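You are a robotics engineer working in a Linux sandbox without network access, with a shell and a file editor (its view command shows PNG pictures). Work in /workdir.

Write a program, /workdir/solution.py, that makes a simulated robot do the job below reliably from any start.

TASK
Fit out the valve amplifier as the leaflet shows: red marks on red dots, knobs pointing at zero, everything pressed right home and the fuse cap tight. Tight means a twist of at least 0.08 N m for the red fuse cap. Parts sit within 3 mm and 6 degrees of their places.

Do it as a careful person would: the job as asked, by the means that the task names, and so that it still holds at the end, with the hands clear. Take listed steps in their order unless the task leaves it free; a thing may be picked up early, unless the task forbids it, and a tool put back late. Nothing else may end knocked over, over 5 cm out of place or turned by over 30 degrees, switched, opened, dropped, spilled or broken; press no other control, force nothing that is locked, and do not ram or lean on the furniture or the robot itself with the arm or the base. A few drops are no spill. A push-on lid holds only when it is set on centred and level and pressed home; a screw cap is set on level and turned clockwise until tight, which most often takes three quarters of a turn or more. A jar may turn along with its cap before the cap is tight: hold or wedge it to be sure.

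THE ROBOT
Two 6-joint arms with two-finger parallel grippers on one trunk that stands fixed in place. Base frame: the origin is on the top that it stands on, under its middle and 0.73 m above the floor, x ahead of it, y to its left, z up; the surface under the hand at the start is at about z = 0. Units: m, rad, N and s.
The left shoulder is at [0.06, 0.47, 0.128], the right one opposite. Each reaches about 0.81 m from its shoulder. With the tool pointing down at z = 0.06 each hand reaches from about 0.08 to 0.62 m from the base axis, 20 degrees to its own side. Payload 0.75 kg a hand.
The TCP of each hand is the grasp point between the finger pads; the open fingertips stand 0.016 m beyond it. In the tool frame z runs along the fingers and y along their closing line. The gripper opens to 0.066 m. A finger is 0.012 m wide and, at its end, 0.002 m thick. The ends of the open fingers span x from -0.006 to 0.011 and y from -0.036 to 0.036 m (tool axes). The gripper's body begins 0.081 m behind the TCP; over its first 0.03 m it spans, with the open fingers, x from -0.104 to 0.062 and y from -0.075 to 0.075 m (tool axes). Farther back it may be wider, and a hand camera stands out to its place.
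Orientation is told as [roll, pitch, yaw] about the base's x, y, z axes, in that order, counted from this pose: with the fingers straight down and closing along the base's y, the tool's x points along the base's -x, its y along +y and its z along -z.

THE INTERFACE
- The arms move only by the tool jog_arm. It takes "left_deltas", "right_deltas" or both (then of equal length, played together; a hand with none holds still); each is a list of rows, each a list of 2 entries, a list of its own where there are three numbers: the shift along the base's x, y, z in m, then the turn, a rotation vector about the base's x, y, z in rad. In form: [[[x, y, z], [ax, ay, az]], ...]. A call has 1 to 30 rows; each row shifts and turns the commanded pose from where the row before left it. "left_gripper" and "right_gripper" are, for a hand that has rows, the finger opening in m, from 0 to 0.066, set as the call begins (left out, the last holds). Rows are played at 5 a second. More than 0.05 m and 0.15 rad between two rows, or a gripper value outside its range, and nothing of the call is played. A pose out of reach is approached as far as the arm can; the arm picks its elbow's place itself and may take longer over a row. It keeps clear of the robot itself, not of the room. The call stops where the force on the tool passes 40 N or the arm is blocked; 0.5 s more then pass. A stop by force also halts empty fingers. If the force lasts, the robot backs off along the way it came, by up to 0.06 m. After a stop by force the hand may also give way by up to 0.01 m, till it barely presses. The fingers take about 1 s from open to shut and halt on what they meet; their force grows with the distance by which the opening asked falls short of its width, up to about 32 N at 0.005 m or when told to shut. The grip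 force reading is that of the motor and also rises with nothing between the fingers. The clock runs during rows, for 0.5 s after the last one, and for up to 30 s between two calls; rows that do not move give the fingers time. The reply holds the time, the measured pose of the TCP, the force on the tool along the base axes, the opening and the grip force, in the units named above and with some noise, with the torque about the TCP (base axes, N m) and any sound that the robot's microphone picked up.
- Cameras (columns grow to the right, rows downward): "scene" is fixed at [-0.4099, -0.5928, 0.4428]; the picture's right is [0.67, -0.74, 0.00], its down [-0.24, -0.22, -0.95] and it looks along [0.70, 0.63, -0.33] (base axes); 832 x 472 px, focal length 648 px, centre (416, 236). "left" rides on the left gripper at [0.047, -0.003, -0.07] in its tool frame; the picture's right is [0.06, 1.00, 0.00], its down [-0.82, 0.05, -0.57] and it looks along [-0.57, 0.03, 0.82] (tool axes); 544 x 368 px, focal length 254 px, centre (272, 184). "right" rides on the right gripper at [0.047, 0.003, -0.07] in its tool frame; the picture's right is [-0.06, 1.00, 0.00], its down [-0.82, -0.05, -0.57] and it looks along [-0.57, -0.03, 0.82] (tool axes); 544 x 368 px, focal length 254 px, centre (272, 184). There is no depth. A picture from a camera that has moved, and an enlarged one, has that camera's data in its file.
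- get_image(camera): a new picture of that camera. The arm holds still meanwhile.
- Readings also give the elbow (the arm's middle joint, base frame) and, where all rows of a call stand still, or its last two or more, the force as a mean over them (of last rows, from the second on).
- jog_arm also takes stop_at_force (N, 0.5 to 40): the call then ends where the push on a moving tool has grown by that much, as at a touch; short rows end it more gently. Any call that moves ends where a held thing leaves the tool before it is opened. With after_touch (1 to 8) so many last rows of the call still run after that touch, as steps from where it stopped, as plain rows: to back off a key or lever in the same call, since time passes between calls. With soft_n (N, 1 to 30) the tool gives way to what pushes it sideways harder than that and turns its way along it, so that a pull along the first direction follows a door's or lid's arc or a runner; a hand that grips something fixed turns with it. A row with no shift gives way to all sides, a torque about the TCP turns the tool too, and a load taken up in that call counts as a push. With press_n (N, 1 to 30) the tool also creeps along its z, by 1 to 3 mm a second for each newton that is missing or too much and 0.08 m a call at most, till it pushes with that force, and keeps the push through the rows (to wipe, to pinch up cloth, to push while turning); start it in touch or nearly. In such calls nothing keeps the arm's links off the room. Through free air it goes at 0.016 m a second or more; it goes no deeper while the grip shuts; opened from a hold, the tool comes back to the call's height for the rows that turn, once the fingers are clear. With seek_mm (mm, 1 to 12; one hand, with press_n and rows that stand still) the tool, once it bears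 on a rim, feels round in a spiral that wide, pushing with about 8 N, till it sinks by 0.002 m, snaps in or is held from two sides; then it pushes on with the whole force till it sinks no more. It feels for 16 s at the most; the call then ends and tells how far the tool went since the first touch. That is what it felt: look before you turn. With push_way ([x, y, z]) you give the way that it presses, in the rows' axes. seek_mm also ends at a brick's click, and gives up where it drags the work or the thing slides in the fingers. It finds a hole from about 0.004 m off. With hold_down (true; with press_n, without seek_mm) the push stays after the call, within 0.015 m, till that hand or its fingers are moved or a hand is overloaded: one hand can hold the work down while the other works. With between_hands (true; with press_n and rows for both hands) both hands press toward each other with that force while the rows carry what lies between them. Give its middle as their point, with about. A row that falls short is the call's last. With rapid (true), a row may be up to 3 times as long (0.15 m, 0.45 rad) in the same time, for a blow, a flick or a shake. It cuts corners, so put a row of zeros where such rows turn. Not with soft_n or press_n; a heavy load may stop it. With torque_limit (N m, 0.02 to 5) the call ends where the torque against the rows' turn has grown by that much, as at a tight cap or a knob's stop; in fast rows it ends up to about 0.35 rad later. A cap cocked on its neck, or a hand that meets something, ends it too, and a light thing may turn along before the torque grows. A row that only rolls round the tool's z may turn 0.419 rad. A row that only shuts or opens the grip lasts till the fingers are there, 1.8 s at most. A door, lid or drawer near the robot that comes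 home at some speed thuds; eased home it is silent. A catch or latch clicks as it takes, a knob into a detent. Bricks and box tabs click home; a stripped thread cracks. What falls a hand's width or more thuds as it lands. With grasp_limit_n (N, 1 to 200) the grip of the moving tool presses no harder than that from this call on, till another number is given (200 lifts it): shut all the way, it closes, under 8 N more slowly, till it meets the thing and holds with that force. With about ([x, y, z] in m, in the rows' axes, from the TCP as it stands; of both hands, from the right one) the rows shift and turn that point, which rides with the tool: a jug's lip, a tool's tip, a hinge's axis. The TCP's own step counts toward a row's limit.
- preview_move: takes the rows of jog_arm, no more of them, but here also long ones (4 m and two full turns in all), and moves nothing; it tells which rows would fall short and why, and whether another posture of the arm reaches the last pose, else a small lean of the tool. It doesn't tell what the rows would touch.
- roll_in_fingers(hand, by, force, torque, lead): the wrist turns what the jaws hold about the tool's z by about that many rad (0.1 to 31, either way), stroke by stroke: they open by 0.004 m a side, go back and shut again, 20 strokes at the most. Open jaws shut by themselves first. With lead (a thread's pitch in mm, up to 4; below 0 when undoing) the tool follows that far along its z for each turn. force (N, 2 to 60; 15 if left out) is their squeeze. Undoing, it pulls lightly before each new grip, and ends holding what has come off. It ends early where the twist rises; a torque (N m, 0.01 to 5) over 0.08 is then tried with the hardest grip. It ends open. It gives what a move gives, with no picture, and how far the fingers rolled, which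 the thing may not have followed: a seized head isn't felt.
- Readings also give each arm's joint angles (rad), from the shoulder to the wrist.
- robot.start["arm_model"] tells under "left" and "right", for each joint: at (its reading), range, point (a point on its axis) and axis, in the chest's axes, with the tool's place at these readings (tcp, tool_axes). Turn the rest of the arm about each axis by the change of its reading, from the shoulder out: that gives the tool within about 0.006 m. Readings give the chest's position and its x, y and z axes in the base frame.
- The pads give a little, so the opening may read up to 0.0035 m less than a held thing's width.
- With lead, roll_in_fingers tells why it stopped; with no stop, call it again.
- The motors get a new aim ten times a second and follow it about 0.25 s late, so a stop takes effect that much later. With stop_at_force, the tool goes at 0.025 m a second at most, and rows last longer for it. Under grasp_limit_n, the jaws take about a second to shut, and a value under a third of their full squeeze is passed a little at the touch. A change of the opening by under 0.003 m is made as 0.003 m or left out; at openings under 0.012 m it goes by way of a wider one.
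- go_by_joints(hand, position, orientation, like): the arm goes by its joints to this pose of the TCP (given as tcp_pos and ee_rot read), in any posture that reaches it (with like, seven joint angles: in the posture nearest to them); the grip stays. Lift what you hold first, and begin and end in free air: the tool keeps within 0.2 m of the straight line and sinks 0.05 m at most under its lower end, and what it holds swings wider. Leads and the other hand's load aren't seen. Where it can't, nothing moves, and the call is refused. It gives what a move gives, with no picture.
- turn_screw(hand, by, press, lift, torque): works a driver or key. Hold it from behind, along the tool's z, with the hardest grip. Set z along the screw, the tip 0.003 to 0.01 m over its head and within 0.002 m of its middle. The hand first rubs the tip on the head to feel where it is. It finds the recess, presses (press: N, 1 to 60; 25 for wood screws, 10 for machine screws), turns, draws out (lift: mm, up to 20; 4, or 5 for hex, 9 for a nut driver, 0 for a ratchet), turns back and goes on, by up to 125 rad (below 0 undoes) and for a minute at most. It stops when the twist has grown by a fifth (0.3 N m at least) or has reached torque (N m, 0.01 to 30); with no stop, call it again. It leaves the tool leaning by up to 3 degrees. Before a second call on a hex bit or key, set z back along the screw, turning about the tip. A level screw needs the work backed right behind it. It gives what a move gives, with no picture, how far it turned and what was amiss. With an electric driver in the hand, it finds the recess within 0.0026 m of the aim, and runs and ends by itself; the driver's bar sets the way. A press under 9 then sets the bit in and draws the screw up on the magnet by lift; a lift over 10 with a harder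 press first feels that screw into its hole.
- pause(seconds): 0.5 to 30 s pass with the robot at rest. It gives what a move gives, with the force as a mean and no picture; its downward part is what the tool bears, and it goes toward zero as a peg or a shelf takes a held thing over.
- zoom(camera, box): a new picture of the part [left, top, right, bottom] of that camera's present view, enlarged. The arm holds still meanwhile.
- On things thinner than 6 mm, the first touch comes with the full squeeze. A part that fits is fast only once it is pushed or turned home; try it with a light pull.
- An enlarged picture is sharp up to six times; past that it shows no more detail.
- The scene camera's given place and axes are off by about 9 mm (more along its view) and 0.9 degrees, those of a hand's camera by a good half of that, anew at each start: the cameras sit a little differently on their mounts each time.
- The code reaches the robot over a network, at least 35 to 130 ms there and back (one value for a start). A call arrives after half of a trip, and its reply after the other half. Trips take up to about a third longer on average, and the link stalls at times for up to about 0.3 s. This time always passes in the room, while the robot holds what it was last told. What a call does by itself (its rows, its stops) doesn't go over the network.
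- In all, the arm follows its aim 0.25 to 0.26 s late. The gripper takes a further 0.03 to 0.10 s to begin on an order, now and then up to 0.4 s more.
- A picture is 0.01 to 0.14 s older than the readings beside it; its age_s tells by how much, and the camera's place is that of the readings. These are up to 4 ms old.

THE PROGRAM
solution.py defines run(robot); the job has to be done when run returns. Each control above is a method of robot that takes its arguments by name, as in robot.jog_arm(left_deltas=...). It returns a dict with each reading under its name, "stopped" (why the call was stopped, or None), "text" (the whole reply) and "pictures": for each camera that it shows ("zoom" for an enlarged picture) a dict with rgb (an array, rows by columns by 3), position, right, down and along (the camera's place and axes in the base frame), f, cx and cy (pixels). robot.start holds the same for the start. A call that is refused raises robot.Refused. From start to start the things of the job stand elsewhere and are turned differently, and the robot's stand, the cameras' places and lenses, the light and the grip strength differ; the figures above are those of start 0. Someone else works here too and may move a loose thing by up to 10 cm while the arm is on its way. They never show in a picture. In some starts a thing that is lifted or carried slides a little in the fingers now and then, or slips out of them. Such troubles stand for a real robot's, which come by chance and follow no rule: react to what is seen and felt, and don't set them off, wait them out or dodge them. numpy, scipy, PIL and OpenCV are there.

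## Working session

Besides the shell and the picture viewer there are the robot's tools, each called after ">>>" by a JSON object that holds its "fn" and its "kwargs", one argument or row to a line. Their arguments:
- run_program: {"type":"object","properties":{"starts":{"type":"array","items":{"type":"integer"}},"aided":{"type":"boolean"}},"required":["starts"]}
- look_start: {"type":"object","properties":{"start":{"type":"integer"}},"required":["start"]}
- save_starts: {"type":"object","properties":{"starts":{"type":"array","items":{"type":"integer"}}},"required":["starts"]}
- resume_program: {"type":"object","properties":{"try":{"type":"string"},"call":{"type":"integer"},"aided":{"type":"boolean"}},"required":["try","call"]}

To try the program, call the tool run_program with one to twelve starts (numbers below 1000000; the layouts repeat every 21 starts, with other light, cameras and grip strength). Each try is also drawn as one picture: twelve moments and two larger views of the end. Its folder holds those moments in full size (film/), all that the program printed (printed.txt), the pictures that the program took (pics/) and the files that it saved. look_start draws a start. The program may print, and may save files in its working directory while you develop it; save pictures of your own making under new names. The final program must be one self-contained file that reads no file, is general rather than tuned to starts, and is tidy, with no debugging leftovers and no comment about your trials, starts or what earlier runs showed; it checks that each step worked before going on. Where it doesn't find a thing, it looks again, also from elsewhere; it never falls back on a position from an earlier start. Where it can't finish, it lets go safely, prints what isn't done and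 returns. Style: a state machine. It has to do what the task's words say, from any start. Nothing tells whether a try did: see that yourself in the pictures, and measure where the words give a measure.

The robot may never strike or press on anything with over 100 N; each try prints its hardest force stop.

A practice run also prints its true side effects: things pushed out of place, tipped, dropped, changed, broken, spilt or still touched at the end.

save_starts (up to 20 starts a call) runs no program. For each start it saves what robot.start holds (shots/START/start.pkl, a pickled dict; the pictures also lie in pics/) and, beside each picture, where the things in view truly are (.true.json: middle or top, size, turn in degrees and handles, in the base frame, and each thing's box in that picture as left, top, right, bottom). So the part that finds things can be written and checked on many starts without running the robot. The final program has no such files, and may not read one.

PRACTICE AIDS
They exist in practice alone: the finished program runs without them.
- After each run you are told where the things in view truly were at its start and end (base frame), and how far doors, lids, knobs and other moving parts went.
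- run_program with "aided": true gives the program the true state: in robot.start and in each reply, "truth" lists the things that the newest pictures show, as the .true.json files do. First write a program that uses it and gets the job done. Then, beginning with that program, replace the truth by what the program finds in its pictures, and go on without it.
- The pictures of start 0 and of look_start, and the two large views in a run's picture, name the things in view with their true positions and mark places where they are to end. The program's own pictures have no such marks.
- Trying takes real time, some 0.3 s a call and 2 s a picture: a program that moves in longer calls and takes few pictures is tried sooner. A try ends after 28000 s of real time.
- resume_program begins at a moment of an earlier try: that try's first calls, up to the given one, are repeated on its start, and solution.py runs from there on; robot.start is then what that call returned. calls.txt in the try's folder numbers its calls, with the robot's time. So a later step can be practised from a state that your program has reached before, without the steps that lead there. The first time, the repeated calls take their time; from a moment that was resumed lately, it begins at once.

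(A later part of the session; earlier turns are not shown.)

View /workdir/v/a.png

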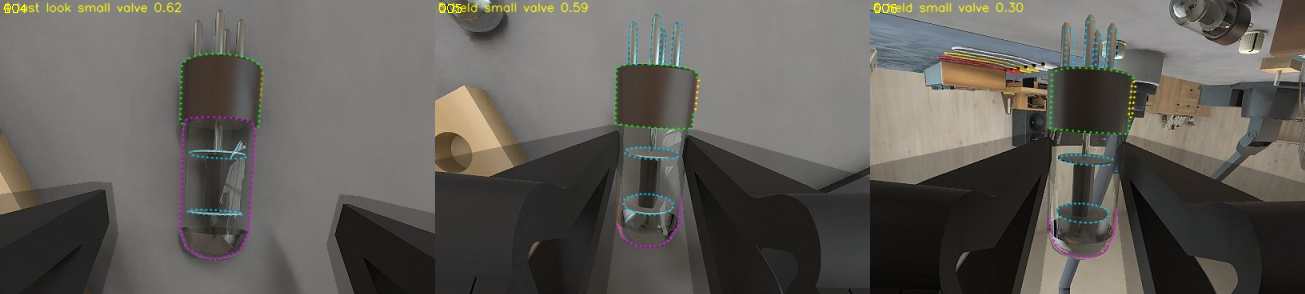

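```bash
cd /workdir && ls && wc -l src/*.py exp/*.py && cat solution.py
```

```text
__pycache__
build.py
core.py
exp
lg.py
mont.py
pics
runs
sh.sh
shots
solution.py
src
start0
v
    30 src/00_head.py
     2 src/01_trace.py
   100 src/10_geometry.py
    59 src/20_kinematics.py
   261 src/30_arm.py
   150 src/40_space.py
    97 src/50_view.py
   146 src/52_chassis.py
   117 src/54_shapes.py
   146 src/56_fitting.py
   159 src/58_things.py
    65 src/60_looking.py
    61 src/62_examining.py
   134 src/70_cell.py
   123 src/74_planning.py
   127 src/80_handling.py
   106 src/84_inserting.py
    19 exp/ch0.py
    96 exp/ch1.py
    30 exp/collect.py
    34 exp/dev.py
     4 exp/ed.py
    35 exp/em.py
    34 exp/em2.py
    28 exp/em3.py
    24 exp/em4.py
    26 exp/em5.py
    31 exp/fr.py
    21 exp/fr2.py
    93 exp/harness.py
    11 exp/jd.py
    46 exp/off.py
    22 exp/pv.py
    18 exp/pv2.py
    14 exp/pv3.py
    15 exp/t1.py
    27 exp/t2.py
     8 exp/t3.py
    16 exp/t4.py
    24 exp/t5.py
    12 exp/t6.py
    24 exp/t7.py
    20 exp/t8.py
    12 exp/t9.py
   106 exp/xl.py
  2733 total
import sys; sys.path[:0]=['/workdir','/workdir/exp']
from harness import *
@guarded
def run(robot):
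    c,S=restore(robot,'016_start24'); T.base=108
    for step in STEPS: simple_step(c,step)
```

```bash
cd /workdir && cat src/00_head.py src/01_trace.py src/10_geometry.py src/20_kinematics.py src/30_arm.py
```

```text
"""Fits out the valve amplifier: valves, capacitor, fuse, fuse cap, knobs and guard.

Units are m, rad, N and s unless a name or a comment says otherwise. A pose is a 4 x 4 matrix.
"""
import copy
import itertools
from dataclasses import dataclass, field
from enum import Enum, auto

import cv2
import numpy as np
from scipy.optimize import least_squares
from scipy.spatial import ConvexHull
from scipy.spatial.transform import Rotation

MM = 0.001
DEG = np.pi / 180
UP = np.array([0.0, 0.0, 1.0])


class Setback(Exception):
    """A step did not work; the message says how that showed."""


class Missing(Setback):
    """A thing, or with None the chassis, is not where it was."""

    def __init__(self, thing):
        super().__init__(f"the {thing.kind.name if thing else 'chassis'} is not where it was")
        self.thing = thing
def trace(tag, **values):
    pass
# ------------------------------------------------------------------------------------------------
# Geometry
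# ------------------------------------------------------------------------------------------------

def shift(vector):
    """The pose(s) that move by a vector."""
    vector = np.asarray(vector, float)
    pose = np.zeros(vector.shape[:-1] + (4, 4)) + np.eye(4)
    pose[..., :3, 3] = vector
    return pose


def turn(axis, angle):
    """The pose(s) that turn about the axis 'x', 'y' or 'z'."""
    angle = np.asarray(angle, float)
    i, j = {"x": (1, 2), "y": (2, 0), "z": (0, 1)}[axis]
    pose = np.zeros(angle.shape + (4, 4)) + np.eye(4)
    pose[..., i, i] = pose[..., j, j] = np.cos(angle)
    pose[..., j, i] = np.sin(angle)
    pose[..., i, j] = -np.sin(angle)
    return pose


def motion(vector):
    """The pose for six numbers: a shift, then a rotation vector."""
    pose = shift(vector[:3])
    pose[:3, :3] = cv2.Rodrigues(np.array(vector[3:6], float))[0]
    return pose


def rotation_vector(pose):
    return Rotation.from_matrix(pose[..., :3, :3]).as_rotvec()


def numbers(pose):
    """The six numbers of a pose; undoes motion()."""
    return np.concatenate([pose[..., :3, 3], rotation_vector(pose)], -1)


def inverse(pose):
    return np.linalg.inv(pose)


def moved(pose, points):
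    """Points (n x 3) given in the frame of the pose(s), told in the frame outside."""
    return np.asarray(points, float) @ np.swapaxes(pose[..., :3, :3], -1, -2) + pose[..., None, :3, 3]


def place(pose, point=(0, 0, 0)):
    """One point given in the frame of the pose(s), told in the frame outside."""
    return pose[..., :3, :3] @ np.asarray(point, float) + pose[..., :3, 3]


def on_table(x, y, yaw, z=0.0):
    return shift(np.stack(np.broadcast_arrays(x, y, z), -1)) @ turn("z", yaw)


def heading(pose):
    """The direction of a pose's x axis, seen from above."""
    return np.arctan2(pose[..., 1, 0], pose[..., 0, 0])


def lean(pose):
    """The angle between a pose's z axis and the upright."""
    return np.arccos(np.clip(pose[..., 2, 2], -1, 1))


def wrapped(angle):
    return (angle + np.pi) % (2 * np.pi) - np.pi


def length(vectors):
    return np.linalg.norm(vectors, axis=-1)


def unit(vectors):
    return vectors / (length(vectors)[..., None] + 1e-12)


def grid(*axes):
    """All combinations of the values, one array for each list of values."""
    return [values.ravel() for values in np.meshgrid(*axes, indexing="ij")]


def circle(count):
    return np.arange(count) * 2 * np.pi / count


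def between(first, last, count):
    """Poses from the first to the last along a straight line, both included."""
    share = np.linspace(0, 1, count)[:, None]
    poses = shift(place(first) + share * (place(last) - place(first)))
    swing = rotation_vector(last @ inverse(first))
    poses[:, :3, :3] = Rotation.from_rotvec(share * swing).as_matrix() @ first[:3, :3]
    return poses


def pointing(azimuth, tilt, roll):
    """Tool orientation(s): the fingers lean from straight down toward the azimuth, then roll."""
    return turn("z", azimuth) @ turn("y", np.pi - np.asarray(tilt)) @ turn("z", roll)
# ------------------------------------------------------------------------------------------------
# Kinematics of one arm. The six joints: waist, shoulder, elbow, forearm roll, wrist, tool roll.
# ------------------------------------------------------------------------------------------------

SIDES = {"left": 1, "right": -1}
SHOULDER = np.array([0.06, 0.47, 0.128])
UPPER_ARM = np.array([0.0596, 0.0, 0.3])
FOREARM = 0.3
HAND = 0.1998
# The ranges that are used: short of the stops, of the robot's body and of the singular postures.
JOINT_LOW = np.array([-1.33, -1.2, 0.5, -3.02, 0.15, -3.02])
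JOINT_HIGH = np.array([1.33, 1.2, 2.9, 3.02, 2.16, 3.02])


def shoulder_of(side):
    return SHOULDER * [1, side, 1]


def link_poses(side, joints):
    """The frames after each of the six joints, and the tool's."""
    joints = np.moveaxis(np.asarray(joints, float), -1, 0)
    waist = shift(shoulder_of(side)) @ turn("z", joints[0])
    upper_arm = waist @ turn("y", joints[1])
    elbow = upper_arm @ shift(UPPER_ARM) @ turn("y", joints[2])
    forearm = elbow @ shift(UP * FOREARM) @ turn("z", joints[3])
    wrist = forearm @ turn("y", joints[4])
    hand = wrist @ turn("z", joints[5])
    return waist, upper_arm, elbow, forearm, wrist, hand, hand @ shift(UP * HAND)


def tool_pose(side, joints):
    return link_poses(side, joints)[-1]


def solve_joints(side, tool, bend=1):
    """The joints for tool pose(s), NaN where out of reach; bend is the sign of the wrist's angle."""
    wrist = place(tool, -UP * HAND) - shoulder_of(side)
    waist = np.arctan2(wrist[..., 1], wrist[..., 0])
    upper, crook = length(UPPER_ARM), np.arctan2(UPPER_ARM[0], UPPER_ARM[2])
    cosine = (length(wrist) ** 2 - upper ** 2 - FOREARM ** 2) / (2 * upper * FOREARM)
    fold = np.arccos(np.clip(cosine, -1, 1))
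    shoulder = (np.arctan2(length(wrist[..., :2]), wrist[..., 2]) - crook
                - np.arctan2(FOREARM * np.sin(fold), upper + FOREARM * np.cos(fold)))
    rest = turn("y", -shoulder - fold - crook) @ turn("z", -waist) @ tool
    joints = np.stack([waist, shoulder, fold + crook,
                       np.arctan2(bend * rest[..., 1, 2], bend * rest[..., 0, 2]),
                       bend * lean(rest),
                       np.arctan2(bend * rest[..., 2, 1], -bend * rest[..., 2, 0])], -1)
    return np.where(np.abs(cosine)[..., None] <= 1, joints, np.nan)


def jacobian(side, joints, point):
    """How a point on the hand moves (rows 0 to 2) and turns (rows 3 to 5) with each joint."""
    frames = link_poses(side, joints)
    columns = []
    for frame, index in zip(frames, (2, 1, 1, 2, 1, 2)):
        axis = frame[..., :3, index]
        columns.append(np.concatenate([np.cross(axis, point - place(frame)), axis], -1))
    return np.stack(columns, -1)
# ------------------------------------------------------------------------------------------------
# One arm with its gripper and camera. The joints are soft and stick, so every move leads the
# motors' aim by the sag and the friction, and exact moves are corrected on the readings.
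# ------------------------------------------------------------------------------------------------

WIDE_OPEN = 0.066
STICKING = np.array([4.0, 9.0, 7.5, 3.0, 3.5, 5.0]) * 1e-3
COMPLIANCE = np.array([6.5, 5.0, 5.0, 8.0, 10.0, 60.0]) * 1e-3
SAG_PER_LEVER = np.array([[0, 25, 0, 0, 0, 0], [0, 32, 37, 0, 0, 0], [0, 0, 0, 88, 60, 0]]) * 1e-3
ROW_SHIFT, ROW_TURN, ROWS_PER_CALL = 0.046, 0.138, 30
STILL_ROW = [[0.0, 0.0, 0.0], [0.0, 0.0, 0.0]]


def camera_pose(picture):
    left, _, right = np.linalg.svd(np.array([picture[key] for key in ("right", "down", "along")]).T)
    pose = shift(picture["position"])
    pose[:3, :3] = left @ right
    return pose


class Link:
    """The robot's controls, with the newest readings."""

    def __init__(self, robot):
        self.robot = robot
        self.readings = robot.start

    def call(self, control, **arguments):
        try:
            reply = getattr(self.robot, control)(**arguments)
        except self.robot.Refused as refusal:
            raise Setback(f"{control} was refused: {refusal}") from refusal
        if "left_tcp_pos" in reply:
            self.readings = reply
        return reply


class Arm:
    def __init__(self, link, name):
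        self.link, self.name, self.side = link, name, SIDES[name]
        self.offsets = np.zeros(6)
        self.lead = np.zeros(6)
        self.gap = WIDE_OPEN
        self.held = self.grip = None
        self.refused = []
        picture = link.robot.start["pictures"][name]
        self.mount = self.given_mount = inverse(self.read_pose()) @ camera_pose(picture)
        self.size = np.array(picture["rgb"].shape[1::-1])
        self.focal = picture["f"]

    # Readings

    def reading(self, key):
        return np.array(self.link.readings[f"{self.name}_{key}"], float)

    def read_pose(self):
        pose = shift(self.reading("tcp_pos"))
        pose[:3, :3] = Rotation.from_euler("xyz", self.reading("ee_rot")).as_matrix()
        return pose @ turn("y", np.pi)

    def read_joints(self):
        """The motors' angles; the tool's pose gives them with more digits than their own reading."""
        rough = self.reading("joint angles")[[0, 1, 3, 4, 5, 6]] * [-self.side, 1, 1, -self.side, 1, -self.side]
        fine = solve_joints(self.side, self.read_pose(), 1 if rough[4] >= 0 else -1)
        return fine if np.all(np.abs(fine - rough) < 0.01) else rough

    @property
    def joints(self):
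        return self.read_joints() + self.offsets

    @property
    def tool(self):
        return tool_pose(self.side, self.joints)

    @property
    def opening(self):
        return float(self.reading("opening"))

    # What it holds

    def carried(self):
        """The held thing, with its pose brought up to date."""
        self.held.pose = self.tool @ inverse(self.grip.pose)
        return self.held

    @property
    def load(self):
        """The held thing as balls in the tool's frame."""
        return None if self.held is None else np.column_stack(placed_balls(inverse(self.grip.pose), self.held.kind.balls))

    def has_lost_hold(self):
        return self.held is not None and self.opening < max(self.grip.width - 0.012, 1.2 * MM)

    # Reach

    def solve(self, tools, margin=0.0):
        """The joints for tool pose(s), NaN where out of reach or within the margin of a limit."""
        joints = solve_joints(self.side, tools)
        return np.where(self.leeway(joints)[..., None] >= margin, joints, np.nan)

    def leeway(self, joints):
        """How far the joints are from their limits and from postures that the robot has refused."""
        motors = joints - self.offsets
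        return np.min([np.minimum(motors - JOINT_LOW, JOINT_HIGH - motors).min(-1),
                       *(length(joints - posture) - 0.15 for posture in self.refused)], 0)

    def within_range(self, joints):
        return np.clip(joints, JOINT_LOW + self.offsets + 0.1, JOINT_HIGH + self.offsets - 0.1)

    # Motion

    def sag(self, joints):
        frames = link_poses(self.side, joints)
        masses = place(frames[2]), place(frames[3]), place(frames[5], UP * HAND / 2)
        return -sum(per_lever * jacobian(self.side, joints, point)[..., 2, :]
                    for per_lever, point in zip(SAG_PER_LEVER, masses))

    def aim_for(self, joints, lead):
        return tool_pose(self.side, joints - self.offsets - self.sag(joints) + lead)

    def plan_rows(self, path, pace):
        """Rows that run through the joint path, easing in and out, and the aim's lead at their end."""
        path = np.vstack([self.joints, path])
        steps = np.maximum(1, np.ceil(np.abs(np.diff(path, axis=0)).max(1) / 0.02)).astype(int)
        dense = np.vstack([np.linspace(a, b, n, endpoint=False) for a, b, n in zip(path, path[1:], steps)]
                          + [path[-1]])
        leads = [self.lead]
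        for step in np.diff(dense, axis=0):
            leads.append(np.clip(leads[-1] + 4 * step, -STICKING, STICKING))
        aims = self.aim_for(dense, np.array(leads))
        effort = np.maximum(length(np.diff(place(aims), axis=0)) / ROW_SHIFT,
                            length(rotation_vector(aims[1:] @ inverse(aims[:-1]))) / ROW_TURN)
        effort = np.maximum(effort, np.abs(np.diff(dense, axis=0)).max(1) / 0.25)
        progress = np.concatenate([[0], np.cumsum(effort + 1e-9)])
        speeds = np.ones(int(progress[-1] / pace + 2.0))
        speeds[[0, -1]] = 0.5
        marks = np.concatenate([[0], np.cumsum(speeds)]) * progress[-1] / speeds.sum()
        table = np.hstack([dense, leads])
        samples = np.array([np.interp(marks, progress, column) for column in table.T]).T
        return self.rows_through(self.aim_for(samples[:, :6], samples[:, 6:])), leads[-1]

    @staticmethod
    def rows_through(aims):
        shifts = np.diff(place(aims), axis=0)
        turns = rotation_vector(aims[1:] @ inverse(aims[:-1]))
        return [[a.tolist(), b.tolist()] for a, b in zip(shifts, turns)]

    def jog(self, rows, gap=None, **options):
        if gap is not None:
            self.gap = float(np.clip(gap, 0, WIDE_OPEN))
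            options[f"{self.name}_gripper"] = self.gap
        return self.link.call("jog_arm", **{f"{self.name}_deltas": rows}, **options)

    def can_follow(self, path):
        """Whether the robot's own check lets the whole path through."""
        rows, _ = self.plan_rows(path, 1.0)
        merged = []
        for chunk in np.array_split(np.array(rows), min(len(rows), ROWS_PER_CALL)):
            swing = np.eye(4)
            for vector in chunk[:, 1]:
                swing = motion([0, 0, 0, *vector]) @ swing
            merged.append([chunk[:, 0].sum(0).tolist(), rotation_vector(swing).tolist()])
        reply = self.link.call("preview_move", **{f"{self.name}_deltas": merged})
        return "fall short" not in reply["text"]

    def follow(self, path, pace=1.0, gap=None):
        """Runs through a joint path; a stop or a row that falls short is a setback."""
        rows, self.lead = self.plan_rows(path, pace)
        for first in range(0, len(rows), ROWS_PER_CALL):
            reply = self.jog(rows[first:first + ROWS_PER_CALL], gap)
            if reply["stopped"] or "out of reach" in reply["text"]:
                self.lead = np.zeros(6)
                raise Setback(f"the {self.name} arm was held up: {reply['stopped'] or 'out of reach'}")

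    def reach(self, tools):
        """The joints for tool pose(s) that have to be in reach."""
        joints = self.solve(tools, margin=-0.012)
        if not np.isfinite(joints).all():
            raise Setback(f"the {self.name} arm cannot reach that far")
        return joints

    def line(self, tool, pace=0.25, gap=None):
        """Takes the tool along a straight line."""
        self.follow(self.reach(between(self.tool, tool, 8)[1:]), pace, gap)

    def rates(self, joints, way):
        """How fast the joints turn (rad/m) while the tool goes that way."""
        return np.linalg.solve(jacobian(self.side, joints, place(tool_pose(self.side, joints))), [*way, 0, 0, 0])

    def lead_along(self, joints, way):
        """The lead that keeps the joints going while the tool goes that way."""
        return STICKING * np.clip(self.rates(joints, way) / 0.3, -1, 1)

    def settle(self, target, onward, point=(0, 0, 0), tolerance=0.7 * MM, tries=4):
        """Brings a point of the tool's frame to where the target pose puts it.

        Each try backs off a little and comes in again the way that the tool is to go on, so the
        joints stick alike each time and the error that was read can be taken off.
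        """
        goal = self.reach(target)
        sweep = np.where(self.rates(goal, onward) < 0, -1, 1) * STICKING * np.array([[-2], [-2], [-0.8], [0.1], [0.7], [1], [1]])
        for attempt in range(tries):
            miss = place(self.tool, point) - place(target, point)
            miss -= 0.6 * onward * (miss @ onward)
            if length(miss) < tolerance:
                break
            start, aims = self.aim_for(self.joints, self.lead), self.aim_for(goal, sweep)
            self.jog(self.rows_through(np.concatenate([between(start, aims[0], 3)[:-1], aims])))
            self.lead = sweep[-1]

    def push(self, target, way, point, allowed):
        """Takes a point of the tool's frame along the way to where the target pose puts it.

        Where it is held up, the aim is led by as much as the soft joints give under a force along
        the way alone; allowed(distance left) tells how large that may get. Returns the distance left.
        """
        aim, force = self.aim_for(self.joints, self.lead), 0.0
        left = (place(target, point) - place(self.tool, point)) @ way
        while left > 0.6 * MM and force <= allowed(left):
            pose = shift(-way * max(left - 2.5 * MM, 0)) @ target
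            goal = self.reach(pose)
            torques = jacobian(self.side, goal, place(pose, point))[:3].T @ way * force
            aim, last = self.aim_for(goal, self.lead_along(goal, way) + COMPLIANCE * torques), aim
            reply = self.jog(self.rows_through(between(last, aim, 3)))
            left, before = (place(target, point) - place(self.tool, point)) @ way, left
            trace("push", arm=self, force=force, left=left, miss=numbers(inverse(shift(place(target, point))) @ self.tool @ inverse(target) @ shift(place(target, point))), reply=reply)
            if reply["stopped"]:
                self.lead = np.zeros(6)
                return left
            force = force + 3.0 if before - left < 1.0 * MM else max(force - 3.0 * (before - left > 4 * MM), 0.0)
        self.lead = solve_joints(self.side, aim) - self.read_joints() + self.sag(self.joints)
        return left

    def relax(self, way):
        """Takes the force off after a push."""
        lead = self.lead_along(self.joints, way) / 2
        self.jog(self.rows_through(between(self.aim_for(self.joints, self.lead), self.aim_for(self.joints, lead), 4)))
        self.lead = lead

    def set_gap(self, gap, **options):
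        return self.jog([STILL_ROW] * 4, gap, **options)

    # Camera

    def look(self, points=None, margin=0.0):
        """A picture, enlarged round the points if there are any."""
        if points is None:
            return View(self.link.call("get_image", camera=self.name)["pictures"][self.name], self)
        local = moved(inverse(self.tool @ self.mount), points)
        depth = np.maximum(local[:, 2:], 0.02)
        pixels = self.size / 2 + self.focal * local[:, :2] / depth
        room = self.focal * margin / depth
        low = np.clip((pixels - room).min(0), 0, self.size)
        high = np.clip((pixels + room).max(0), 0, self.size)
        share = np.clip(((high - low) / self.size).max(), 1 / 5, 1)
        if share > 0.9:
            return self.look()
        half = self.size * share / 2
        middle = np.clip((low + high) / 2, half, self.size - half)
        box = np.round([*(middle - half), *(middle + half)]).astype(int).tolist()
        return View(self.link.call("zoom", camera=self.name, box=box)["pictures"]["zoom"], self)
```

```bash
cd /workdir && cat src/40_space.py src/50_view.py src/52_chassis.py
```

```text
# ------------------------------------------------------------------------------------------------
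# Free space. The robot is a set of balls, everything else a set of boxes and cylinders.
# ------------------------------------------------------------------------------------------------

# Balls as x, y, z and radius in the tool's frame; a finger's y counts from its pad.
FINGER_BALLS = MM * np.array([
    [-1.5, 1, 14, 2.5], [6.5, 1, 14, 2.5], [-2, 2.5, 6, 4], [7, 2.5, 6, 4], [-5, 5.5, -5, 6], [9, 5.5, -5, 6],
    [-9, 9.5, -18, 9], [12, 9.5, -18, 9], [-13, 13, -33, 12], [15, 13, -33, 12],
    [-16, 17, -50, 14], [18, 17, -50, 14], [0, 20, -64, 16]])
HAND_BALLS = MM * np.array(
    [[x, y, -99, 22] for x in (-7, 9) for y in (-58, -30, 0, 30, 58)]
    + [[51, 0, -73, 12], [35, 0, -80, 12], [-45, 0, -115, 24], [-82, -14, -123, 30], [-82, 14, -123, 30],
       [0, 0, -135, 36], [0, 0, -170, 42], [0, 0, -205, 50]])
FOREARM_BALLS = MM * np.array([[0, 0, z, 38] for z in (0, 50, 100, 150, 200, 250)])


@dataclass
class Solid:
    """A box about the middle of its pose or, if round, a cylinder along its z."""
    pose: np.ndarray
    half: tuple
    round: bool = False

    def distance(self, points):
        local = np.abs((points - place(self.pose)) @ self.pose[:3, :3])
        if self.round:
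            excess = np.stack([np.hypot(local[..., 0], local[..., 1]) - self.half[0],
                               local[..., 2] - self.half[2]], -1)
        else:
            excess = local - self.half
        return length(np.maximum(excess, 0)) + np.minimum(excess.max(-1), 0)

    def at(self, pose):
        return Solid(pose @ self.pose, self.half, self.round)

    def balls(self):
        """Small balls that stand for the solid when it is carried."""
        points = np.stack(grid(*(np.linspace(-half, half, int(half / 0.02) + 2) for half in self.half)), -1)
        if self.round:
            points[:, :2] *= self.half[0] / np.maximum(length(points[:, :2]), self.half[0])[:, None]
        return np.column_stack([moved(self.pose, points), np.full(len(points), 3 * MM)])


def box(low, high):
    low, high = np.array(low, float), np.array(high, float)
    return Solid(shift((low + high) / 2), tuple((high - low) / 2))


def cylinder(radius, bottom, top, x=0.0, y=0.0):
    return Solid(shift([x, y, (bottom + top) / 2]), (radius, radius, (top - bottom) / 2), True)


def rod(start, end, radius):
    way = np.subtract(end, start)
    pose = shift(start) @ turn("z", np.arctan2(way[1], way[0])) @ turn("y", np.arctan2(length(way[:2]), way[2]))
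    return cylinder(radius, 0, length(way)).at(pose)


TABLE = box([-2, -2, -1], [2, 2, 0])
ROBOT_BODY = [cylinder(0.055, 0, 0.09), rod([0, 0, 0.05], [-0.22, 0, 0.75], 0.035),
              *(cylinder(radius, 0, top, *shoulder_of(side)[:2]) for side in SIDES.values()
                for radius, top in ((0.113, 0.095), (0.06, 0.2)))]
WORK_LIMITS = [box([0.70, -2, 0], [2, 2, 2]), box([-2, 0.62, 0], [2, 2, 2])]


def gripper_balls(gap):
    finger = FINGER_BALLS + [0, gap / 2, 0, 0]
    return np.vstack([finger, finger * [1, -1, 1, 1], HAND_BALLS])


def placed_balls(poses, balls):
    return moved(poses, balls[:, :3]), balls[:, 3]


def clearance(centres, radii, solids):
    """The least distance between balls (... x n x 3) and solids."""
    least = np.full(centres.shape[:-2], np.inf)
    flat = centres.reshape(-1, *centres.shape[-2:])
    if not len(flat):
        return least
    low, high = flat.min(0), flat.max(0)
    middles, reach = (low + high) / 2, length(high - low) / 2 + radii + 0.05
    for solid in solids:
        near = solid.distance(middles) < reach
        if near.any():
            least = np.minimum(least, (solid.distance(centres[..., near, :]) - radii[near]).min(-1))
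    return np.minimum(least, 0.05)


def arm_clearance(arm, joints, solids, gap, load=None):
    """The least distance of an arm, and of the balls of its load, from the solids."""
    frames = link_poses(arm.side, joints)
    balls = gripper_balls(gap) if load is None else np.vstack([gripper_balls(gap), load])
    groups = [placed_balls(frames[6], balls), placed_balls(frames[2], FOREARM_BALLS)]
    centres, radii = zip(*groups)
    return clearance(np.concatenate(centres, -2), np.concatenate(radii), solids)


def arm_solids(arm, joints):
    """An arm as an obstacle for the other one."""
    frames = link_poses(arm.side, joints)
    hand = [box([-0.03, -0.08, -0.125], [0.035, 0.08, -0.07]), box([-0.11, -0.04, -0.155], [0, 0.04, -0.095]),
            box([0.02, -0.015, -0.09], [0.065, 0.015, -0.06]), cylinder(0.05, -0.24, -0.11),
            box([-0.025, -arm.gap / 2 - 0.032, -0.07], [0.027, arm.gap / 2 + 0.032, -0.02]),
            box([-0.014, -arm.gap / 2 - 0.016, -0.02], [0.017, arm.gap / 2 + 0.016, 0.016])]
    return ([solid.at(frames[6]) for solid in hand]
            + [rod(place(frames[1]), place(frames[2]), 0.07), rod(place(frames[2]), place(frames[3]), 0.045)])


def sampled(path, step=0.03):
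    legs = [np.linspace(a, b, int(np.abs(b - a).max() / step) + 2) for a, b in zip(path, path[1:])]
    return np.vstack(legs)


def travel(first, last):
    """A measure of the time between two postures."""
    return length((last - first) * [1.5, 1.5, 1.2, 0.7, 0.8, 0.6])


def drawn_in(joints, share):
    """The posture with the wrist drawn up and toward the shoulder, the hand leaning as before."""
    change = share * (np.array([-0.45, 1.5]) - joints[1:3])
    return joints + [0, change[0], change[1], 0, -change.sum() * np.cos(joints[3]), 0]


def routes(arm, goal, solids, gap, load=None, margin=0.02):
    """Yields free joint paths from where the arm is to the goal, the short ones first."""
    start = arm.joints
    ends = arm_clearance(arm, np.array([start, goal]), solids, gap, load)

    def free(path):
        joints = sampled([start, *path])
        needed = np.minimum(margin, np.minimum(ends[0] - 1.5 * MM + 0.04 * travel(start, joints),
                                               ends[1] - 1.5 * MM + 0.04 * travel(goal, joints)))
        return all(np.all(arm_clearance(arm, joints[::step], solids, gap, load) >= needed[::step])
                   for step in (6, 1))

    middle = (start + goal) / 2
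    options = [[]] + [[drawn_in(middle, share)] for share in (0.3, 0.6, 1.0)]
    options += [[drawn_in(start, a), drawn_in(goal, b)] for a in (0.2, 0.5, 1.0) for b in (0.2, 0.5, 1.0)]
    random = np.random.default_rng(0)
    spread = np.array([0.3, 0.2, 0.25, 0.6, 0.4, 0.8])
    detours = [[drawn_in(start, random.uniform(0, 0.8)),
                drawn_in(middle, random.uniform(0.5, 1.1)) + random.normal(size=6) * spread,
                drawn_in(goal, random.uniform(0, 0.8))] for _ in range(120)]
    for group in (options, detours):
        paths = [np.array([*arm.within_range(np.reshape(option, (-1, 6))), goal]) for option in group]
        for path in sorted(paths, key=lambda path: travel(np.vstack([start, path[:-1]]), path).sum()):
            if free(path):
                yield path
# ------------------------------------------------------------------------------------------------
# Pictures
# ------------------------------------------------------------------------------------------------

# The corners of a finger as x, y (from its pad) and z in the tool's frame.
FINGER_OUTLINE = MM * np.array([
    [x, y, z] for z, xs, ys in ((17, (-6, 10), (-1.5, 4)), (-10, (-14, 17), (-1, 15)), (-55, (-25, 30), (0, 32)))
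    for x in xs for y in ys])


def finger_corners(tool, opening):
    """For each finger the points that enclose it."""
    return [moved(tool, (FINGER_OUTLINE + [0, opening / 2, 0]) * [1, side, 1]) for side in (1, -1)]


class View:
    """A hand camera's picture, the pose of that camera, and where the picture is of use."""

    def __init__(self, picture, arm):
        self.rgb = picture["rgb"].astype(np.float32)
        self.focal = picture["f"]
        self.centre = np.array([picture["cx"], picture["cy"]]) - 0.5
        self.size = np.array(self.rgb.shape[1::-1])
        self.arm, self.motors, self.opening = arm, arm.read_joints(), arm.opening
        self.tool = arm.tool
        self.pose = self.tool @ arm.mount
        self.smoothed = {}
        self.free = np.ones(self.rgb.shape[:2], np.uint8)
        self.blot(finger_corners(self.tool, self.opening))

    def blot(self, bodies):
        """Leaves out what the bodies, each given by its corners, cover."""
        self.free = self.free.copy()
        for corners in bodies:
            if ((corners - place(self.pose)) @ self.pose[:3, 2]).max() > 0.02:
                pixels = np.clip(self.project(corners), -2e4, 2e4)
                cv2.fillConvexPoly(self.free, cv2.convexHull(np.round(pixels).astype(np.int32)), 0)
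        self.inner = cv2.erode(self.free, np.ones((7, 7), np.uint8), borderValue=0)

    def without(self, bodies):
        view = copy.copy(self)
        view.blot(bodies)
        return view

    def taken_from(self, pose):
        view = copy.copy(self)
        view.pose = pose
        return view

    def project(self, points, pose=None):
        """Where points lie in the picture; the pose, if given, is the camera's in their frame."""
        pose = self.pose if pose is None else pose
        local = (np.asarray(points) - place(pose)) @ pose[:3, :3]
        return self.centre + self.focal * local[..., :2] / np.maximum(local[..., 2:], 1e-3)

    def rays(self, pixels):
        flat = (np.asarray(pixels, float) - self.centre) / self.focal
        return np.concatenate([flat, np.ones_like(flat[..., :1])], -1) @ self.pose[:3, :3].T

    def on_level(self, pixels, height):
        """The points at a height that lie behind the pixels."""
        rays = self.rays(pixels)
        return place(self.pose) + rays * (height - self.pose[2, 3]) / np.minimum(rays[..., 2:], -1e-3)

    def shows(self, pixels):
        return sample(self.free, pixels, cv2.INTER_NEAREST) > 0

    def shows_well(self, pixels):
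        return sample(self.inner, pixels, cv2.INTER_NEAREST) > 0

    def logs(self, blur):
        """The logarithms of the colours, blurred by about so many pixels."""
        level = round(2 * np.log2(max(blur, 0.6)))
        if level not in self.smoothed:
            self.smoothed[level] = np.log(cv2.GaussianBlur(self.rgb, (0, 0), 2 ** (level / 2)) + 12)
        return self.smoothed[level]


def sample(image, pixels, method=cv2.INTER_LINEAR):
    """The image's values at the pixels (... x 2), zero outside it."""
    flat = np.asarray(pixels, np.float32).reshape(-1, 2)
    count = len(flat)
    padded = np.zeros((count // 1024 + 1, 1024, 2), np.float32)
    padded.reshape(-1, 2)[:count] = np.clip(flat, -10, 1e4)
    values = cv2.remap(image, padded, None, method).reshape(-1, *image.shape[2:])[:count]
    return values.reshape(np.shape(pixels)[:-1] + image.shape[2:])


def plane(xs, ys, z):
    """The points of a level raster, rows by columns."""
    x, y = np.meshgrid(xs, ys)
    return np.stack([x, y, np.full_like(x, z)], -1)


def peak_offset(before, at, after):
    """Where between its neighbours a sampled peak lies."""
    return np.clip(0.5 * (before - after) / np.minimum(before - 2 * at + after, -1e-9), -1, 1)
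# ------------------------------------------------------------------------------------------------
# The chassis. Its frame lies on the table under its middle, x along it and y toward its back.
# ------------------------------------------------------------------------------------------------

PLATE = 0.048
SOCKET_TOP = PLATE + 3 * MM
VALVE_SOCKETS = MM * np.array([[-104, 26], [-56, 26], [-4, 26]])
CAPACITOR_SOCKET = MM * np.array([56, 38])
VALVE_PINS = MM * np.array([[0, 9.75], [-8, 0], [8, 0], [0, -6.5]])
CAPACITOR_PINS = MM * np.array([[-7, 4], [7, 4], [0, -8.5]])
JACKS = MM * np.array([[-130, 54], [-130, -2], [24, 54], [24, -2]])
SHAFTS = MM * np.array([[-80, -46], [-10, -46]])
FUSE_HOLDER = MM * np.array([112, -42])
CHASSIS_SOLIDS = [box([-0.152, -0.077, 0], [0.152, 0.077, PLATE + MM]), box([0.08, 0.0, 0], [0.14, 0.07, 0.096])]
CHASSIS_CORNERS = np.array([[x, y, PLATE] for x in (-0.14, 0.13) for y in (-0.075, 0.07)])

# Round marks on the plate: radius, half width of the patch in quarter radii, weights of R, G and B.
SPOT_KINDS = {"hole": (1.9 * MM, 7, (-1, 0, 0)), "red": (2.6 * MM, 6, (1, -1, 0)),
              "jack": (2.2 * MM, 5, (-1, 0, 0)), "dot": (0.9 * MM, 8, (1, 0, 0)),
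              "socket": (17 * MM, 6, (1, 0, 0))}
SPOTS = ([("hole", (*(socket + pin), SOCKET_TOP)) for socket in VALVE_SOCKETS for pin in VALVE_PINS]
         + [("hole", (*(CAPACITOR_SOCKET + pin), SOCKET_TOP)) for pin in CAPACITOR_PINS]
         + [("red", (x, y - 20 * MM, PLATE)) for x, y in (*VALVE_SOCKETS, CAPACITOR_SOCKET)]
         + [("jack", (x, y, PLATE + MM)) for x, y in JACKS]
         + [("dot", (x + 21 * MM * np.cos(angle), y + 21 * MM * np.sin(angle), PLATE))
            for x, y in SHAFTS for angle in DEG * (240 - 30 * np.arange(10))])
SPOT_PLACES = np.array([point for _, point in SPOTS])


def find_spot(view, channel, camera, kind, point, reach):
    """The pixel of a round mark within reach of the point, or None."""
    radius, half, _ = SPOT_KINDS[kind]
    step = radius / 4
    count = int(reach / step) + half + 1
    steps = np.arange(-count, count + 1) * step
    pixels = view.project(plane(steps, steps, 0.0) + point, camera)
    if not view.shows(pixels[count, count]):
        return None
    patch = sample(channel, pixels)
    rows, columns = np.mgrid[-half:half + 1, -half:half + 1]
    disc = cv2.GaussianBlur(np.clip(4.5 - np.hypot(rows, columns), 0, 1).astype(np.float32), (0, 0), 1.0)
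    likeness = cv2.matchTemplate(patch, disc, cv2.TM_CCOEFF_NORMED)
    contrast = cv2.matchTemplate(patch, disc, cv2.TM_CCOEFF) / (disc.var() * disc.size)
    inner = np.where(contrast > 12, likeness, 0)[1:-1, 1:-1]
    row, column = np.add(np.unravel_index(inner.argmax(), inner.shape), 1)
    if inner.max() < 0.72:
        return None
    offset = np.array([column + peak_offset(*likeness[row, column - 1:column + 2]),
                       row + peak_offset(*likeness[row - 1:row + 2, column])]) + half - count
    return view.project(point + np.append(offset * step, 0), camera)


def fit_chassis(view, chassis, points, pixels, noise, doubt):
    """Fits the chassis to the pixels; doubt is how far it may seem off the table or tilted."""
    seen_from = inverse(chassis) @ view.pose
    centre = shift(points.mean(0))

    def correction(x):
        return centre @ motion(x) @ inverse(centre)

    def misses(x):
        errors = (view.project(moved(correction(x), points), seen_from) - pixels) / noise
        errors /= (1 + (errors ** 2).sum(1, keepdims=True) / 4) ** 0.35
        pose = chassis @ correction(x)
        return np.concatenate([errors.ravel(), [place(pose, place(centre))[2] - centre[2, 3]] / doubt[:1],
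                               pose[:2, 2] / doubt[1]])

    chassis = chassis @ correction(least_squares(misses, np.zeros(6), x_scale=0.01, method="lm").x)
    return chassis, length(view.project(moved(chassis, points)) - pixels)


def track_chassis(view, chassis, doubt, reaches=(4 * MM, 2 * MM, 1 * MM)):
    """The chassis pose near the given one that the marks show, and which marks were seen."""
    channels = {kind: view.rgb @ np.float32(weights) for kind, (_, _, weights) in SPOT_KINDS.items()}
    pixel_size = length(place(view.pose) - place(chassis, UP * PLATE)) / view.focal
    noise = max(0.3, 0.15 * MM / pixel_size)
    for reach in reaches:
        camera = inverse(chassis) @ view.pose
        found = [(index, find_spot(view, channels[kind], camera, kind, SPOT_PLACES[index], reach))
                 for index, (kind, _) in enumerate(SPOTS)]
        found = [(index, pixel) for index, pixel in found if pixel is not None]
        if len(found) < 4:
            return chassis, np.array([], int)
        indices, pixels = map(np.array, zip(*found))
        chassis, errors = fit_chassis(view, chassis, SPOT_PLACES[indices], pixels,
                                      max(noise, reach / pixel_size / 5), np.array(doubt))
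    return chassis, indices[errors < 3 * noise]


def chassis_pattern(cell):
    """How green, and how white, the chassis looks from above."""
    points = plane(np.arange(-0.165, 0.165, cell), np.arange(-0.09, 0.09, cell), 0.0)[..., :2]

    def patch(middle, half):
        return (np.abs(points - middle) < half).all(-1)

    white = np.any([patch(socket, 17 * MM) for socket in (*VALVE_SOCKETS, CAPACITOR_SOCKET)], 0)
    green = patch([0, 0], [0.14, 0.075]) & ~white & ~patch([0.11, 0.035], [0.028, 0.035])
    return np.float32(np.stack([green, white], -1)), points[0, 0]


def guess_chassis(view, scales):
    """Rough chassis poses, the likeliest first."""
    cell = 4 * MM
    pattern, corner = chassis_pattern(cell)
    smooth = cv2.GaussianBlur(view.rgb, (0, 0), max(0.5, view.focal * cell / view.pose[2, 3] / 2))
    red, green, blue = np.moveaxis(smooth + 8, -1, 0)
    greenness = np.clip((np.minimum(green, blue) / red - 1.1) / 0.25, 0, 1)
    whiteness = np.clip(smooth.min(-1) / np.median(smooth[view.free > 0]) - 1.2, 0, 0.8)
    looks = np.float32(np.stack([greenness, whiteness], -1) * view.free[..., None])
    cells = np.arange(-100, 100)
    guesses = []
    for yaw, scale in itertools.product(circle(90), scales):
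        frame = on_table(0.36, 0, yaw, PLATE)
        points = moved(frame, plane(cells * cell * scale, cells * cell * scale, 0.0))
        _, score, _, at = cv2.minMaxLoc(cv2.matchTemplate(sample(looks, view.project(points)), pattern,
                                                          cv2.TM_CCOEFF_NORMED))
        guesses.append((score, yaw, scale, place(frame, [*(((cells[0] + np.array(at)) * cell - corner) * scale), 0])))
    chosen = []
    for score, yaw, scale, middle in sorted(guesses, key=lambda guess: -guess[0])[:40]:
        if all(abs(wrapped(yaw - heading(other))) > 7 * DEG for other in chosen):
            middle = place(view.pose) + (middle - place(view.pose)) / scale
            chosen.append(shift(middle - UP * PLATE) @ turn("z", yaw))
    return chosen[:3] + [chosen[0] @ turn("z", np.pi)]


def onto_sockets(view, chassis, doubt):
    """Draws a rough pose onto the white sockets, as far as they are still bare."""
    red = cv2.GaussianBlur(view.rgb[..., 0], (0, 0), 3 * MM * view.focal / length(place(view.pose) - place(chassis)))
    points = np.array([[x, y, SOCKET_TOP] for x, y in (*VALVE_SOCKETS, CAPACITOR_SOCKET)])
    found = [(point, find_spot(view, red, inverse(chassis) @ view.pose, "socket", point, 14 * MM)) for point in points]
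    found = [(point, pixel) for point, pixel in found if pixel is not None]
    if len(found) < 3:
        return chassis
    return fit_chassis(view, chassis, *map(np.array, zip(*found)), 1.5, np.array(doubt))[0]


def search_chassis(view, doubt, scales=(1.0,)):
    """The chassis anywhere in the picture: its pose and the marks that were seen."""
    best = None, []
    for guess in guess_chassis(view, scales):
        result = track_chassis(view, onto_sockets(view, guess, doubt), doubt, (5 * MM, 5 * MM, 3 * MM, 2 * MM, MM))
        best = max(best, result, key=lambda entry: len(entry[1]))
        if len(best[1]) >= 24:
            break
    return best
```

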